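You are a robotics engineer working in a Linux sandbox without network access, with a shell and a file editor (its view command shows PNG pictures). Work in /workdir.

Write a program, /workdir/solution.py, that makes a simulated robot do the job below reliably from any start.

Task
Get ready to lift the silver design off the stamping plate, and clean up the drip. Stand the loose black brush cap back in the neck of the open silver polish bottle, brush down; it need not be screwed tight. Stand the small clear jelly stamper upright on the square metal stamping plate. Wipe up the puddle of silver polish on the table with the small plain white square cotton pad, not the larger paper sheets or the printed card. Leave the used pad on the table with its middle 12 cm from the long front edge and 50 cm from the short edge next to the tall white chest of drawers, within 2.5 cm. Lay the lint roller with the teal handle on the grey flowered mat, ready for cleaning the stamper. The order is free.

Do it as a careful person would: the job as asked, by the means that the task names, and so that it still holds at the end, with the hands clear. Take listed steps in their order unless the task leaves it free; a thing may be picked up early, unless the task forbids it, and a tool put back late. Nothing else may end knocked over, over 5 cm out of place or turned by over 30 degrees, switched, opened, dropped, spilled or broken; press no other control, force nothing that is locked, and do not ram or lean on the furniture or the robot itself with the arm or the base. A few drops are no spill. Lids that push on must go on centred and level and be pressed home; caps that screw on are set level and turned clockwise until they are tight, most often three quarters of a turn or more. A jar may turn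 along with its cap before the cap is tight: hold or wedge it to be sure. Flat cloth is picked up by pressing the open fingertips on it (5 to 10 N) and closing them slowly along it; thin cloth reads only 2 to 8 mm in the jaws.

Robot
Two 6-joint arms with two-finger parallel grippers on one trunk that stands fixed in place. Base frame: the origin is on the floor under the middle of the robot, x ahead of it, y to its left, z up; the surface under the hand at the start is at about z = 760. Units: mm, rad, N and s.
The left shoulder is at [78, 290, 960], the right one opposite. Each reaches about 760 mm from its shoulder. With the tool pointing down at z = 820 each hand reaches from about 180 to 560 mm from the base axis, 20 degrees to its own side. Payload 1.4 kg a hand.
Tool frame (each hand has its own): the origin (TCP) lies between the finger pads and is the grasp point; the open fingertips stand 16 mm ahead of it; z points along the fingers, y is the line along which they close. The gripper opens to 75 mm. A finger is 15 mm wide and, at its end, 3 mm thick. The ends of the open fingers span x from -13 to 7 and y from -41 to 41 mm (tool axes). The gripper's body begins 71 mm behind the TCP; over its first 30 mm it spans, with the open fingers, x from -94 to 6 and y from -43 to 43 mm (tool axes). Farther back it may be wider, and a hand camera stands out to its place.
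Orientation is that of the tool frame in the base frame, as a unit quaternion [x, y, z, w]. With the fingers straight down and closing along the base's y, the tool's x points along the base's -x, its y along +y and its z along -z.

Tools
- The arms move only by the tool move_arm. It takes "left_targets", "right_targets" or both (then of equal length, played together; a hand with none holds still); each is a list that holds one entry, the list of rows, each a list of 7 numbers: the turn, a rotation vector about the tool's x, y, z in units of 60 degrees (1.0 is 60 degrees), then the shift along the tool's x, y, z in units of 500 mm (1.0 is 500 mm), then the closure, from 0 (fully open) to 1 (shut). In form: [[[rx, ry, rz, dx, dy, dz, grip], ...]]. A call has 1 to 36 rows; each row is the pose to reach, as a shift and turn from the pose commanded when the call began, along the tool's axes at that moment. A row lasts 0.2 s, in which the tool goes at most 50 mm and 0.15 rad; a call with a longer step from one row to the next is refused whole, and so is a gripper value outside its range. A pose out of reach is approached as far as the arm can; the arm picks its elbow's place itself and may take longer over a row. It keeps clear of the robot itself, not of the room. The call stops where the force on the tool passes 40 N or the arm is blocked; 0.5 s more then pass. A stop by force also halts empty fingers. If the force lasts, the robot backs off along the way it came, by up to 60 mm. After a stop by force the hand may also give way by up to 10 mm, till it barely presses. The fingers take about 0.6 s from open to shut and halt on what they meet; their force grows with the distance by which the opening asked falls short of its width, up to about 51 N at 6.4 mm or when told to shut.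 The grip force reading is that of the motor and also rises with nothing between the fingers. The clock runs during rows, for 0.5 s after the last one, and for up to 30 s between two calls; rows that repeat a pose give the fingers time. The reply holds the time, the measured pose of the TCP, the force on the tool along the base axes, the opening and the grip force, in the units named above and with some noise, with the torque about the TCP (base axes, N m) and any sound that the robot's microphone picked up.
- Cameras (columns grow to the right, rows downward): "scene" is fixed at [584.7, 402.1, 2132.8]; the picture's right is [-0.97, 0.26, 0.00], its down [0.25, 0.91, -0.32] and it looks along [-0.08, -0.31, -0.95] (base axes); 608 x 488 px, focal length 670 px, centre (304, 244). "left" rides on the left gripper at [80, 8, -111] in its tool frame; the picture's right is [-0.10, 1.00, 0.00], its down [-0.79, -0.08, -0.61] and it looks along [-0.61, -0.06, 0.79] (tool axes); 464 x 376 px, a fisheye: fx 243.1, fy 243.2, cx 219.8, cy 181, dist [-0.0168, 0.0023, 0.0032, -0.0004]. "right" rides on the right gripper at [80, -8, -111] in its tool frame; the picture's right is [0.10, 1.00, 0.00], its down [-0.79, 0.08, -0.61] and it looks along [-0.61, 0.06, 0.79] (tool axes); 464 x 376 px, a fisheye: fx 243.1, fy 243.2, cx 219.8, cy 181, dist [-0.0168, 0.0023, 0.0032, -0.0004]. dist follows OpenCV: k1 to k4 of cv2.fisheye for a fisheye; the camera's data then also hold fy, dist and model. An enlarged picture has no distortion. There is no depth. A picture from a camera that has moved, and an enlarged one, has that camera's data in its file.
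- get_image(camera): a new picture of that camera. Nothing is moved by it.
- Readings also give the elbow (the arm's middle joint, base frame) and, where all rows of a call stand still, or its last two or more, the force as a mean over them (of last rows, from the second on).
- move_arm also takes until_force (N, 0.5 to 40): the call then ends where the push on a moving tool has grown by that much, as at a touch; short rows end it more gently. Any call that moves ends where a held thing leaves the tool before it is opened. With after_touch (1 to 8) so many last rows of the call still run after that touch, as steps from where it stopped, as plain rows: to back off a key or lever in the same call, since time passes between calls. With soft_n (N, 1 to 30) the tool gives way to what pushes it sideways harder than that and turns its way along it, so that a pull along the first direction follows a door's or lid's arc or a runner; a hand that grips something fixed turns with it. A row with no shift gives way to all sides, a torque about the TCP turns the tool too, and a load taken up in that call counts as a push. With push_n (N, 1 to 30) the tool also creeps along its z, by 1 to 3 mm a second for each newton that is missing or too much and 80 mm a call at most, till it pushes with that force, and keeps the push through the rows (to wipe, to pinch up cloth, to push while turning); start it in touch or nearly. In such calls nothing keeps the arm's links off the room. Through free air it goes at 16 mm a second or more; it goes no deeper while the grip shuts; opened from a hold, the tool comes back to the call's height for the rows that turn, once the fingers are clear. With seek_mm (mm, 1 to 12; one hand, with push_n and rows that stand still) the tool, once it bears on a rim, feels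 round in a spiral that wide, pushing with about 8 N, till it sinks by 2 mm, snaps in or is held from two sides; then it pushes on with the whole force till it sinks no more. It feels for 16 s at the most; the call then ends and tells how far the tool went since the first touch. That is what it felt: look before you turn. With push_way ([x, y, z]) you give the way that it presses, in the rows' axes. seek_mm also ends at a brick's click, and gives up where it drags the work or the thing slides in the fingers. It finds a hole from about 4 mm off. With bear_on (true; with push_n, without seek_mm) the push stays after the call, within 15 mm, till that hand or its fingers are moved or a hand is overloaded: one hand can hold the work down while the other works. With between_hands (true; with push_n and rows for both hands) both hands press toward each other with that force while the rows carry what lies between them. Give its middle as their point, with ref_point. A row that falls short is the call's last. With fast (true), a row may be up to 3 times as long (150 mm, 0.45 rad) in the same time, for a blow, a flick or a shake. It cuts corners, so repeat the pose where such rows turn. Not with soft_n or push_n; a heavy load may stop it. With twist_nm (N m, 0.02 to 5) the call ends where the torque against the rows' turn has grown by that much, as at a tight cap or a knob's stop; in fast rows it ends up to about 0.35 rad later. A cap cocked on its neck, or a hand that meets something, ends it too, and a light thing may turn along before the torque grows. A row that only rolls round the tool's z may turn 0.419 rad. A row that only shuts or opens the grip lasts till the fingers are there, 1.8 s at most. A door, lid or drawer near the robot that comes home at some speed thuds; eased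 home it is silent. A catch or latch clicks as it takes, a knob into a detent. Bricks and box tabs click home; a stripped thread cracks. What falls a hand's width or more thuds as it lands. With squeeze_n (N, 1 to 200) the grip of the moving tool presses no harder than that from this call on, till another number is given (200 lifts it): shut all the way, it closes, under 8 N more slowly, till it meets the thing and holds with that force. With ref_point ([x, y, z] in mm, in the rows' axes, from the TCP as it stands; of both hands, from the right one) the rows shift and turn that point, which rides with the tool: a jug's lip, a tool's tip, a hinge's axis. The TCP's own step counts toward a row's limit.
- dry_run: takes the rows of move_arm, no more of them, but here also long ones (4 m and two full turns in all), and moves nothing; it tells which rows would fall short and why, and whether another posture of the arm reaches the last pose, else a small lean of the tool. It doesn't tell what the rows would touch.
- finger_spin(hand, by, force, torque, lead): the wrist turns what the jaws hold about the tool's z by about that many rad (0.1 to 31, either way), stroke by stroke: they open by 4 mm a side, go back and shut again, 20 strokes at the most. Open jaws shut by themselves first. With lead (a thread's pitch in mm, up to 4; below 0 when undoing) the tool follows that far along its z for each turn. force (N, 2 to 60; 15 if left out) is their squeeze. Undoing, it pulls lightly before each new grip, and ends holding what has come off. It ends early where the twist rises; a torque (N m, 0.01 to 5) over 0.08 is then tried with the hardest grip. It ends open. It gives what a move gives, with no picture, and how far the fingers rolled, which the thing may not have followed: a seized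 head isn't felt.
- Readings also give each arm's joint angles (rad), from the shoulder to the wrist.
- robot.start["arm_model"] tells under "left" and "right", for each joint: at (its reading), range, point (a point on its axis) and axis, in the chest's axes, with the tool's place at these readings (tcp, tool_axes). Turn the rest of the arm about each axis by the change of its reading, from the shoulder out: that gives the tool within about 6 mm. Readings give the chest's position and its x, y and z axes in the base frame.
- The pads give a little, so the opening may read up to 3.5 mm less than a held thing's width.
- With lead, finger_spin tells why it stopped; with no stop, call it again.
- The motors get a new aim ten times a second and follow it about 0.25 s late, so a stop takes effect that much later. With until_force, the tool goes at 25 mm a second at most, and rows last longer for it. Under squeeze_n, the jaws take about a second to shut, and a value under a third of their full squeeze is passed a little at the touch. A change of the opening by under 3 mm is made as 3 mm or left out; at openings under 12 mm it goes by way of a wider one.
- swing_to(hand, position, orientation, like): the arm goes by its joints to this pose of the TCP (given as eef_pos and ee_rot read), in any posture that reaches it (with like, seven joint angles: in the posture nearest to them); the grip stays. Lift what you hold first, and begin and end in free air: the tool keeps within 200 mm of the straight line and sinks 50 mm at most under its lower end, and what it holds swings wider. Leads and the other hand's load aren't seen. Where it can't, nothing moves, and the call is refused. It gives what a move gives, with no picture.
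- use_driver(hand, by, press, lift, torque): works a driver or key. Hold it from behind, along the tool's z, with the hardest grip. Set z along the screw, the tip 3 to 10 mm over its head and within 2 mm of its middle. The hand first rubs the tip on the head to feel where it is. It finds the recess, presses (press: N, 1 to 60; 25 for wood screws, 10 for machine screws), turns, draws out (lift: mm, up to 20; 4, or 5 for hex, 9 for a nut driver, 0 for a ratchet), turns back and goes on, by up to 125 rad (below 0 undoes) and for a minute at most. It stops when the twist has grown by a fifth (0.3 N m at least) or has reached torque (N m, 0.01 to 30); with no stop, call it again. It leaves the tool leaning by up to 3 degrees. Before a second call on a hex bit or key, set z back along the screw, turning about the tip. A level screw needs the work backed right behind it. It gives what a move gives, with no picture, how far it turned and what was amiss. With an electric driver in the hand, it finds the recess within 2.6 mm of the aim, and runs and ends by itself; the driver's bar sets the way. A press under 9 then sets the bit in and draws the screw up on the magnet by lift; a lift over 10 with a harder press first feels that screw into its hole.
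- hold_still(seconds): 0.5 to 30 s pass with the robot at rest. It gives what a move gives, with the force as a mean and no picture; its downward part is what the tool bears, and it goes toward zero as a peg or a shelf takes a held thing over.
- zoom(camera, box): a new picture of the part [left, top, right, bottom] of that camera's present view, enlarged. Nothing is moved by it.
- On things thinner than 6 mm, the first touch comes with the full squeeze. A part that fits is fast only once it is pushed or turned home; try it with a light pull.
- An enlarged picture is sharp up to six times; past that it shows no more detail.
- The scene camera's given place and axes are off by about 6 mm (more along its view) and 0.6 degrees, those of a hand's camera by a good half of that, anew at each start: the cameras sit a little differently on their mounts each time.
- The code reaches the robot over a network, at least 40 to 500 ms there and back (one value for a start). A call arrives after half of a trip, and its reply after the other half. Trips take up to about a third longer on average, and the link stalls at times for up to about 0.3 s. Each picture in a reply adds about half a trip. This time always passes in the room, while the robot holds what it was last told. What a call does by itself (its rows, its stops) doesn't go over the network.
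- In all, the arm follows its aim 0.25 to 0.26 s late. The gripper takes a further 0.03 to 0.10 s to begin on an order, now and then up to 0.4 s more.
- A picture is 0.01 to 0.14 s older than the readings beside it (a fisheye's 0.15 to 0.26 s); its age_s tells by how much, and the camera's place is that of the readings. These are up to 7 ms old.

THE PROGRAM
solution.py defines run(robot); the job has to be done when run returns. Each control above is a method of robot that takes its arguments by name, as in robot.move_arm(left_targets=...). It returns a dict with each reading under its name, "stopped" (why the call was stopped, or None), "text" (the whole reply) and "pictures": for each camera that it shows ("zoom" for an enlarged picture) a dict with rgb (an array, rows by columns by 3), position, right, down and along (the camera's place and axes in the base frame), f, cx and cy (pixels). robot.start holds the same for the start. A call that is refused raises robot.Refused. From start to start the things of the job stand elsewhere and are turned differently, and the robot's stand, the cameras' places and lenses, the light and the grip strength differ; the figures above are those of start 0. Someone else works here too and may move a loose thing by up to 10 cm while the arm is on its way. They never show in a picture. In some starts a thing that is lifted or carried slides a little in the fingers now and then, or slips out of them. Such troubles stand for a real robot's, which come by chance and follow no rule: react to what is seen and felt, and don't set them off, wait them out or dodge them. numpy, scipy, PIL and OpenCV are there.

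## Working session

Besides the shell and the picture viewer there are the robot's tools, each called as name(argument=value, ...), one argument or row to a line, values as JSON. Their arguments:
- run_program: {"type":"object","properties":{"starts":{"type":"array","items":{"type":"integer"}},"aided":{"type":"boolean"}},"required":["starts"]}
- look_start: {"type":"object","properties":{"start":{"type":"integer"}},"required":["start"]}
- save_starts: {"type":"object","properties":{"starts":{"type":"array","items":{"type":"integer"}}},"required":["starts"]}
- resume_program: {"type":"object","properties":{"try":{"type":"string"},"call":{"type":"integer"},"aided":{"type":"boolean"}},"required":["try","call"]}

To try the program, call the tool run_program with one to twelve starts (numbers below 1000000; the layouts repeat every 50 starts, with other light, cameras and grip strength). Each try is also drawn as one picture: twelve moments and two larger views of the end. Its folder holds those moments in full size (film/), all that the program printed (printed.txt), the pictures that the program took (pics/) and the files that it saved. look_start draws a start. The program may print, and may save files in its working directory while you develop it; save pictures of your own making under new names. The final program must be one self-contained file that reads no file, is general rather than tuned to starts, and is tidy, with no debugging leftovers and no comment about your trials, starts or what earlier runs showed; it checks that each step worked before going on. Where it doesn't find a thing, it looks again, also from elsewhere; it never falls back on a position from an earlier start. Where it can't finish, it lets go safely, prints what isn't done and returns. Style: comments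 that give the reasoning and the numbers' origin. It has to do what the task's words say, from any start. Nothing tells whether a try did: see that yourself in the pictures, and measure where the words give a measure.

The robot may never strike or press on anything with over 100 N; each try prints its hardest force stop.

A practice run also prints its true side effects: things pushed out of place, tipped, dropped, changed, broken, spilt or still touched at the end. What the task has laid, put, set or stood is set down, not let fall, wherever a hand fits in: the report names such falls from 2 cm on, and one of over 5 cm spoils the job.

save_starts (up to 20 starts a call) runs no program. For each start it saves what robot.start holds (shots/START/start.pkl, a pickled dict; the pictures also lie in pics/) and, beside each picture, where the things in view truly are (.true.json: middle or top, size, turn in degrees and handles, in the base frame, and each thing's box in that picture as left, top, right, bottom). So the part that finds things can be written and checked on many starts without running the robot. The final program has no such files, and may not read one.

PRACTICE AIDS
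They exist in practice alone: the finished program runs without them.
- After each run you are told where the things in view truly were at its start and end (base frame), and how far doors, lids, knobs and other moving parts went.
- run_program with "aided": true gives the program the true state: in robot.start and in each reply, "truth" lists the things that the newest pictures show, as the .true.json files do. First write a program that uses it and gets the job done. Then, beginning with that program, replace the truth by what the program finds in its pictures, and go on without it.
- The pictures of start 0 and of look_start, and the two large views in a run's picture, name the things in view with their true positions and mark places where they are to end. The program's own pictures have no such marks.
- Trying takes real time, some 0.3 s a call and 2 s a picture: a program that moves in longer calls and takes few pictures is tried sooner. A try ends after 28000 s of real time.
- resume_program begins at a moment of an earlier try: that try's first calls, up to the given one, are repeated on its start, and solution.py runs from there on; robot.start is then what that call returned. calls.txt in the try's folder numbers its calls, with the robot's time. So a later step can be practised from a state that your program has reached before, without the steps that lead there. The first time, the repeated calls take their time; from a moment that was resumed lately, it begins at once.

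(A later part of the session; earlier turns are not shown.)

```bash
cd /workdir; python3 - <<'E'
from data import *
np.set_printoptions(precision=1,suppress=True)
for run,n0,n1 in (('039_start6',58,105),('039_start9',50,80)):
    C=dev.calls(run);prev=None
    for n,c in enumerate(C[:n1]):
        if c[0]=='move_arm' and 'right_targets' in c[1]:
            p=np.array(c[2]['right_eef_pos']);R=Rotation.from_quat(c[2]['right_ee_rot']).as_matrix();rows=np.array(c[1]['right_targets'][0])
            if n>n0: print(n,len(rows),'cmd',Rp@rows[-1,3:6]*500,'got',p-prev,'z',p[2],'F',c[2]['right_contact_force'],f'tilt {np.degrees(np.arccos(-R[2,2])):.1f}',c[1].get('push_n'))
            prev=p;Rp=R
ims=[]
for run in ('039_start6','039_start4','039_start9'):
    v=[v for v in dev.views(run,M) if v.tag=='fit'][-1];m=[u for u in dev.views(run,M) if u.tag=='m0'][0];H,W=m.rgb.shape[:2];pts=m.hit(np.stack(np.meshgrid(np.arange(W),np.arange(H)),-1).astype(float),760.)
    im=v.sample(pts[:,300:]+[0,50,0]).astype(float);im/=np.median(im,axis=(0,1));ims.append(cv2.resize(np.uint8(np.clip((im-.6)/.6,0,1)*255),None,fx=.6,fy=.6))
save('v/a.png',tile(ims,3))
E
grep -v "^ \|SURVEY\|^$\|Trace" runs/039_start3/log.txt | sed -n 6,8p | cut -c1-200; python3 t24.py 039_start3 left 63 78 2>&1 | cut -c1-170 | head -20
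```

```text
59 9 cmd [ -1.6   0.8 -21.3] got [ -1.9   0.1 -21.2] z 779.8 F [-3.0, -2.2, 1.9] tilt 2.4 None
62 8 cmd [0. 0. 0.] got [ 0.4  0.6 -2.7] z 777.1 F [-0.1, -1.2, 3.4] tilt 2.5 1
63 16 cmd [-0.3 80.3  1.1] got [-0.5 77.8  0.8] z 777.9 F [-0.9, -2.3, 2.4] tilt 2.4 1
67 36 cmd [ -1.8 179.8   4.1] got [ -0.3 177.7   2.7] z 780.6 F [-6.9, -11.8, 3.3] tilt 2.3 1
71 36 cmd [ -18.6 -179.5   -2.5] got [  -0.3 -134.4   -1.1] z 779.5 F [0.5, 6.0, 6.4] tilt 10.3 1
72 35 cmd [ -20.9 -176.9  -29.6] got [ -21.3 -193.6   -2.4] z 777.1 F [2.4, 5.6, 6.3] tilt 6.9 1
76 10 cmd [-31.8 -33.   -5.8] got [-21.4 -37.5   0.3] z 777.4 F [4.4, 4.2, 5.7] tilt 7.8 1
80 2 cmd [-9.   1.  -1.1] got [-4.3 -1.5  0.2] z 777.6 F [7.2, 2.1, 4.7] tilt 8.4 1
84 2 cmd [-5.1  3.3 -0.5] got [-2.9  0.   0. ] z 777.6 F [4.6, -0.4, 6.6] tilt 8.4 1
88 2 cmd [-2.6  4.1 -0.2] got [-1.7  0.1  0.3] z 777.9 F [4.2, 0.2, 6.6] tilt 8.8 1
92 2 cmd [-0.9  4.7  0.1] got [-0.7  1.2 -0.1] z 777.8 F [4.7, -1.0, 6.2] tilt 8.8 1
96 2 cmd [-0.6  4.8  0. ] got [-1.8  2.   0.3] z 778.1 F [4.5, -2.8, 5.4] tilt 8.6 1
100 2 cmd [0.9 4.7 0.2] got [-4.2  3.   0. ] z 778.1 F [2.4, -3.7, 6.8] tilt 7.9 1
104 5 cmd [33.2  4.4  4. ] got [ 2.9 -0.2 -0.1] z 778.0 F [-2.6, -2.8, 12.8] tilt 8.3 None
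52 8 cmd [0. 0. 0.] got [ 0.2  0.  -1.5] z 778.3 F [1.0, 0.8, 4.1] tilt 3.1 1
53 16 cmd [ 2.1 76.8  0.6] got [ 1.2 72.9  0.5] z 778.8 F [-2.8, -4.3, 4.3] tilt 2.9 1
57 24 cmd [  0.7 112.6   1.2] got [  2.5 111.9   1.2] z 780.0 F [-4.8, -6.8, 3.0] tilt 3.1 1
61 36 cmd [ -29.9 -174.3   -0.3] got [ -12.9 -140.7   -2.2] z 777.8 F [1.6, 4.5, 6.3] tilt 6.3 1
62 23 cmd [ -20.2 -106.8  -12.4] got [ -22.  -116.2    0.3] z 778.1 F [3.3, 5.5, 7.1] tilt 6.1 1
66 7 cmd [-17.3 -27.3  -2.8] got [-13.9 -30.    0.5] z 778.6 F [6.3, 3.3, 5.0] tilt 6.6 1
70 4 cmd [20.4 18.3  3. ] got [1.5 2.4 0.3] z 778.9 F [-2.9, -0.6, 9.7] tilt 7.6 None
71 3 cmd [0. 0. 0.] got [2.8 1.5 0.3] z 779.2 F [-1.6, -1.3, 10.6] tilt 8.1 None
72 5 cmd [ 0.  -0.3 17.7] got [-7.5 -2.9  3.2] z 782.4 F [1.1, -0.9, -3.4] tilt 7.1 None
73 5 cmd [-0.5 -0.1 18.1] got [-2.3 -1.3 17.9] z 800.3 F [-1.0, 0.0, -1.9] tilt 7.0 None
77 7 cmd [-5.9 -2.1 38.1] got [-5.9 -0.8 37.1] z 837.4 F [-0.5, -0.8, -3.8] tilt 7.0 None
78 7 cmd [0. 0. 0.] got [ 1.7 -2.   2.6] z 840.0 F [2.3, 1.1, -1.0] tilt 6.4 None
79 10 cmd [-8.5 -3.2 57.5] got [-10.   -2.3  55.4] z 895.4 F [-0.3, 1.5, -1.8] tilt 6.5 None
[78] Could not stand the brush cap in the bottle this time: the left hand does not get to where it is sent
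[94] Could not stand the brush cap in the bottle this time: neither arm can take the brush cap to its place
[110] ERRAND the stamper left cost 0.7 lean at place 40 grip [  0.   0. 801.] goal [  -7.5   12.  -760. ] -15
64  4 moved [   0   11    0  -23    1    0]  lag [  -6   10    7  -11   -6  -11]  [   0   -1    2]
65     creep [   0    0    0    0   -1    0]
67  3 moved [   0    0   29  -36    5   -2]  lag [  -5    2   18   -7  -10   -8]  [   7   -5    2]
68     creep [   0    0    2    0    0    0]
70  2 moved [   0   -9   23  -35    3    0]  lag [  -4   -0   15   18  -12   -7]  [   8   -6    2]
71     creep [   0    0    2    0    0    0]
73  2 moved [  -2   11  -49  108  -14   10]  lag [  -3   16  -19   22   -8    6]  [  -8    5    1]
74     creep [   0    0    0    0    0    0]
76 10 moved [  -2  -93    0  131   -3    9]  lag [   2  -23   -0    6   -3   -0]  [  11   -8   -2]
77  9 moved [  12 -178   15  148    9    0]  lag [  -2  -15   -7    2   -1   -2] WIG [   3   -2    1]<stdin>:13: RuntimeWarning: divide by zero encountered in divide
<stdin>:13: RuntimeWarning: invalid value encountered in divide
<stdin>:13: RuntimeWarning: invalid value encountered in cast
```

View /workdir/v/a.png

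```text
The path /workdir/v/a.png does not exist. Please provide a valid path.
```

```bash
cd /workdir; cat > t37.py <<'E'
from data import *
np.set_printoptions(precision=1,suppress=True,formatter={'float':lambda x:f'{x:5.1f}'})
run,side,n0,n1=sys.argv[1],sys.argv[2],int(sys.argv[3]),int(sys.argv[4])
C=dev.calls(run);class_=type('R',(),{})();class_.start=pickle.load(open('shots/2/start.pkl','rb'));a=Arm(class_,side);prev=None
for n,c in enumerate(C[:n1]):
    if side+'_joint angles' not in c[2]: continue
    q=np.delete(c[2][side+'_joint angles'],2);p,R=a.forward(q)
    if c[0]=='move_arm' and side+'_targets' in c[1] and n>=n0:
        rows=np.array(c[1][side+'_targets'][0]);cmd=Rp@rows[-1,3:6]*500;dq=a.inverse(prev+cmd,Rp@spin(rows[-1,:3]*np.pi/3))[0]-qp
        print(n,len(rows),'cmd',cmd,'got',p-prev,'dq cmd',(dq*1e3).round().astype(int),'got',((q-qp)*1e3).round().astype(int),f'bend {q[2]-FOREARM_BEND:.2f}','F',np.round(c[2][side+'_contact_force']).astype(int))
    prev,Rp,qp=p,R,q
E
python3 t37.py 039_start1 right 62 83; python3 t37.py 039_start8 left 62 83;  python3 t37.py 039_start5 left 62 83; python3 t37.py 039_start3 left 57 76;python3 t37.py 039_start3 left 114 134
```

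```text
63 17 cmd [  6.8   6.7 -40.2] got [  4.9   5.4 -37.9] dq cmd [  4  92 -12 -80   2   3] got [  3  84  -9 -68   0   2] bend 0.76 F [-8 -5  1]
67 10 cmd [  4.2   5.1 -23.0] got [  4.5   4.3 -22.4] dq cmd [  4  65 -32 -33   2   3] got [  2  63 -31 -32   0   0] bend 0.73 F [-5 -4  1]
70 5 cmd [ -0.5   1.8 -10.6] got [  1.5   0.7  -9.4] dq cmd [  3  19   6 -25   2   3] got [  0  21  -2 -21   1   0] bend 0.73 F [-6 -5  0]
73 1 cmd [ -1.6   0.3  -0.5] got [  0.9   2.8   1.6] dq cmd [ 2 -5 13 -7  1  2] got [ 3  0 -2 -8  0  1] bend 0.73 F [0 0 1]
76 2 cmd [ -2.3  -1.9  -1.2] got [ -0.2  -0.5  -1.4] dq cmd [ -1 -14  32 -19   0  -1] got [  0  -7  23 -23   2   0] bend 0.75 F [6 4 1]
79 2 cmd [ -1.9  -1.7   0.5] got [ -0.6   1.2   0.7] dq cmd [ -1 -14  26 -12   0  -1] got [  2  -9  19 -19   0   2] bend 0.77 F [9 5 1]
82 3 cmd [  0.0   0.0   0.0] got [ -1.3  -1.5  -0.7] dq cmd [0 0 0 0 0 0] got [ 0 -5 11 -2  3  0] bend 0.78 F [8 5 0]
63 15 cmd [  7.4  -7.7 -34.0] got [  5.7  -5.1 -29.2] dq cmd [  2  94 -40 -53   1   2] got [  0  73 -19 -54   0   0] bend 0.82 F [-4  5  1]
67 11 cmd [  5.9  -5.1 -25.8] got [  6.1  -6.2 -25.3] dq cmd [  0  77 -42 -35   0   0] got [  1  79 -49 -31   0   2] bend 0.77 F [-7  5  1]
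70 5 cmd [ -0.3   0.4 -10.1] got [  3.1  -2.0  -5.8] dq cmd [  0  14  15 -29   0   0] got [ -1  14   0 -28   0   0] bend 0.77 F [ 2 -2  1]
73 3 cmd [ -3.0   2.8  -4.4] got [ -0.8   1.2  -3.7] dq cmd [  0 -13  45 -31   0   0] got [  1  -4  26 -26   6   0] bend 0.80 F [ 4 -4  2]
76 2 cmd [ -2.2   1.9  -0.5] got [ -0.3   0.3   0.3] dq cmd [  0 -13  28 -15   0   0] got [  0 -14  30 -28   0  -2] bend 0.83 F [ 6 -5  1]
79 2 cmd [ -2.1   1.7  -0.6] got [  0.1   0.1   0.5] dq cmd [  0 -12  26 -14   0   0] got [  0 -10  21 -21   1   0] bend 0.85 F [ 4 -5  2]
82 3 cmd [  0.0   0.0   0.0] got [ -2.3   3.4  -1.3] dq cmd [0 0 0 0 0 0] got [ 0 -2  7  9  6 -2] bend 0.86 F [0 1 2]
63 17 cmd [  8.3  -3.9 -41.2] got [  8.1  -4.3 -35.1] dq cmd [ -1  89   2 -91  -1  -1] got [  0  69  18 -99   0   0] bend 0.87 F [-3  2  0]
67 11 cmd [  4.7  -1.4 -25.7] got [  3.3  -2.4 -27.7] dq cmd [ -2  58  -5 -54  -1  -2] got [  1  62  -5 -53   0   0] bend 0.87 F [-10   6   1]
70 4 cmd [  0.9   0.5  -8.1] got [  2.3   0.1  -7.1] dq cmd [ -2  15   4 -20  -1  -2] got [ -2  17  -2 -19   0   0] bend 0.86 F [-4  2  1]
73 1 cmd [ -1.3   1.5  -1.2] got [  0.8  -0.3   0.6] dq cmd [ -1  -7  18 -12  -1  -1] got [ 0 -2  3 -7  0 -4] bend 0.87 F [ 5 -4  3]
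76 2 cmd [ -1.9   1.6  -0.8] got [ -0.6   0.4  -1.1] dq cmd [ -1 -10  23 -13   0  -1] got [  0  -3  11 -10   0  -2] bend 0.88 F [ 4 -2  2]
79 2 cmd [ -2.1   1.6  -0.8] got [ -0.6   0.3   0.0] dq cmd [ -1 -11  24 -14   0  -1] got [  0 -14  31 -29   0   0] bend 0.91 F [ 5 -4  2]
82 3 cmd [  0.0   0.0   0.0] got [ -0.2   1.8  -1.0] dq cmd [0 0 0 0 0 0] got [-2  0  4 -2  2 -3] bend 0.91 F [ 2 -1  1]
57 18 cmd [  9.3  -2.2 -41.5] got [  6.1  -2.0 -38.9] dq cmd [ -5  95 -10 -89  -2  -5] got [ -2  82   2 -80   0   0] bend 0.84 F [-11   7   1]
61 10 cmd [  7.6  -1.1 -23.2] got [  8.0  -2.2 -24.6] dq cmd [ -5  70 -39 -34  -2  -6] got [ -3  77 -47 -32   1  -1] bend 0.79 F [-8  4  1]
64 4 cmd [ -0.5   0.6  -9.2] got [  2.6  -1.3  -3.9] dq cmd [  0  12  16 -28   0  -1] got [  0  11   0 -23   1   0] bend 0.79 F [ 0 -1  2]
67 3 cmd [ -3.3   1.5  -5.9] got [ -0.6   1.3  -5.9] dq cmd [  1  -8  40 -32   0   0] got [  0   0  29 -36   5  -2] bend 0.82 F [ 7 -5  2]
70 2 cmd [ -2.5   0.4   0.1] got [  1.8  -0.5   1.3] dq cmd [  2 -12  22 -10   1   2] got [  0  -9  23 -35   3   0] bend 0.84 F [ 8 -6  2]
73 2 cmd [ -3.7   0.3  -0.6] got [ -8.6   3.3  -1.8] dq cmd [ -1  27 -80 112 -10  23] got [ -2  11 -49 108 -14  10] bend 0.80 F [-8  5  1]
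115 16 cmd [ 13.4   1.3 -36.0] got [ 13.1  -0.0 -31.8] dq cmd [-10  94 -22 -77  -4 -10] got [ -6  86 -23 -71   0  -7] bend 0.93 F [-12   3   0]
119 11 cmd [  4.6   1.7 -25.6] got [  8.6   2.5 -18.9] dq cmd [ -5  51  11 -66  -2  -6] got [ -8  45   2 -67   0  -7] bend 0.93 F [-2  0  2]
122 7 cmd [ -3.4  -0.6 -16.4] got [ -2.2  -1.2 -16.2] dq cmd [  3  12  46 -57   1   3] got [  3  17  35 -50   0   2] bend 0.97 F [-2  0  2]
125 1 cmd [ -1.6  -1.2   0.6] got [ -2.5  -0.5  -2.7] dq cmd [ 3 -6  8 -1  1  3] got [2 0 8 0 0 0] bend 0.98 F [ 1 -1  1]
128 2 cmd [  0.4  -1.7   3.2] got [ -0.2   0.1  -0.1] dq cmd [  3  -1 -11  14   1   3] got [0 0 0 1 0 0] bend 0.98 F [-3  1  1]
131 2 cmd [  0.9  -1.9   3.5] got [ -0.7  -1.0   2.6] dq cmd [  3   1 -16  17   1   3] got [  2  -1 -12  20   0   1] bend 0.97 F [-4  2  1]
```

```bash
cd /workdir; grep SURVEY runs/039_start3/log.txt | cut -c1-420; python3 - <<'E'
from data import *
V=dev.views('039_start3',M);v=[v for v in V if v.tag=='wideplan'][1]
ims=[cv2.resize(bright(v.rgb[250:620,200:800],.7),None,fx=1.2,fy=1.2)]
for run in ('039_start6','039_start4'):
    C=dev.calls(run);n=[n for n,c in enumerate(C) if c[0]=='get_image'][-1];ims.append(cv2.resize(dev.rgb(run,n,C)[0:222,110:330],None,fx=2,fy=2,interpolation=cv2.INTER_CUBIC))
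save('v/a.png',np.hstack([i[:444] for i in ims]))
E
```

```text
[52] SURVEY open bottle [-79.1  30.1] | plate [-8.8 11.7 36.4] | brush cap [-20.5 -20.5  25.1] | stamper [-27.8 101.8] | lint roller [-355.6  263.   -61.4] | cotton pad [-248.5 -149.7    8. ] stands 3 puddles [1183] scores  bottle 0.54/0.29 capped 0.55/0.45 plate 1.01/0.40 cap 0.87/0.35 stamper 0.39/0.36 roller 0.95/0.31 pad 1.27/0.64 stand 0.84/0.77
[94] SURVEY open bottle [-79.2  30.1] | plate [-7.6 12.  36.4] | brush cap [-20.6 -22.5 190.9] | stamper [-27.7 101.4] | lint roller [-355.5  262.9  -61.4] | cotton pad [-248.3 -149.7    7.7] stands 3 puddles [1194] scores  bottle 0.54/0.29 capped 0.55/0.45 plate 1.02/0.34 cap 0.57/0.37 stamper 0.41/0.37 roller 0.96/0.31 pad 1.27/0.63 stand 0.86/0.77
[110] SURVEY open bottle [-79.1  30.1] | plate [-7.5 12.  36.4] | brush cap [-20.4 -22.6 190.2] | stamper [-27.6 101.4] | lint roller [-355.5  262.9  -61.3] | cotton pad [-248.3 -149.7    7.7] stands 3 puddles [1191] scores  bottle 0.54/0.29 capped 0.55/0.45 plate 1.01/0.39 cap 0.58/0.36 stamper 0.39/0.37 roller 0.96/0.32 pad 1.27/0.63 stand 0.85/0.77
```

View /workdir/v/a.png

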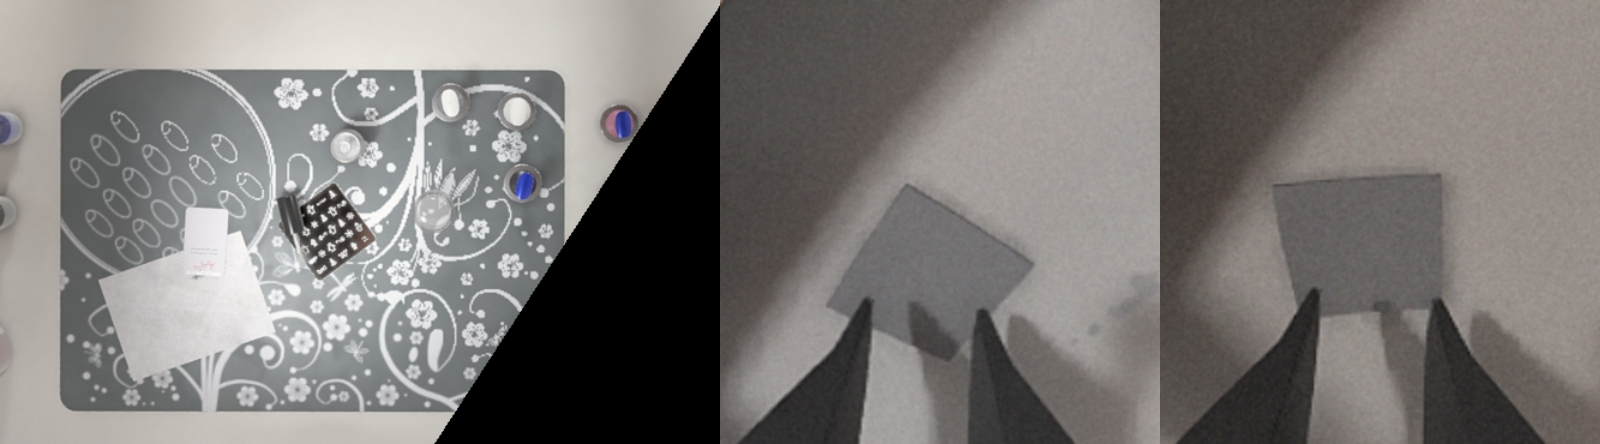

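```bash
cd /workdir; python3 - <<'E'
from data import *
V=dev.views('039_start3',M);ims=[]
for n in (52,94):
    vs=[v for v in V if v.tag=='mat' and v.extra['n']==n];c=vs[0].extra['centre'];pl=Plan(vs,c,MAT_HALF,.4,25)
    f=CAP.find(pl,12);print([(np.r_[x[:2]-c[:2],np.degrees(x[2])].round(1).tolist(),round(s,2)) for x,s in f[:4]])
    x=f[0][0]
    for fl in (0,np.pi):
        y,s=CAP.fit(pl.view,x+[0,0,fl],1.6,pl);print(n,np.degrees(y[2]),round(s,2),[round(float(pl.along(l).mean()),2) for l in CAP.lines(y,pl.view.C)])
    ims.append(bright(np.uint8(mosaic(vs,grid(c+[-10,-15,9],(45,35),.18))),.7))
save('v/a.png',tile(ims,2))
E
```

```text
[([-20.4, -20.3, 25.1], np.float32(0.89)), ([-3.5, -6.2, 210.0], np.float32(0.36)), ([-35.0, 11.3, 126.0], np.float32(0.35)), ([14.5, 15.6, 306.7], np.float32(0.33))]
52 25.074295865870294 0.58 [1.0, 0.33, 0.22, 0.4, 0.92, 0.75]
52 206.14859173174057 0.46 [0.4, 1.0, -0.16, 0.53, 0.17, 0.29]
[([-20.6, -22.5, 190.9], np.float32(0.57)), ([-23.8, -11.0, 8.1], np.float32(0.41)), ([-33.8, 11.8, 125.3], np.float32(0.36)), ([15.7, 15.9, 306.7], np.float32(0.35))]
94 190.92570413412975 0.32 [0.58, 0.23, 0.26, 0.17, -0.05, 0.53]
94 372.7161972439135 0.32 [0.22, 0.64, 0.26, 0.27, 0.01, 0.18]
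```

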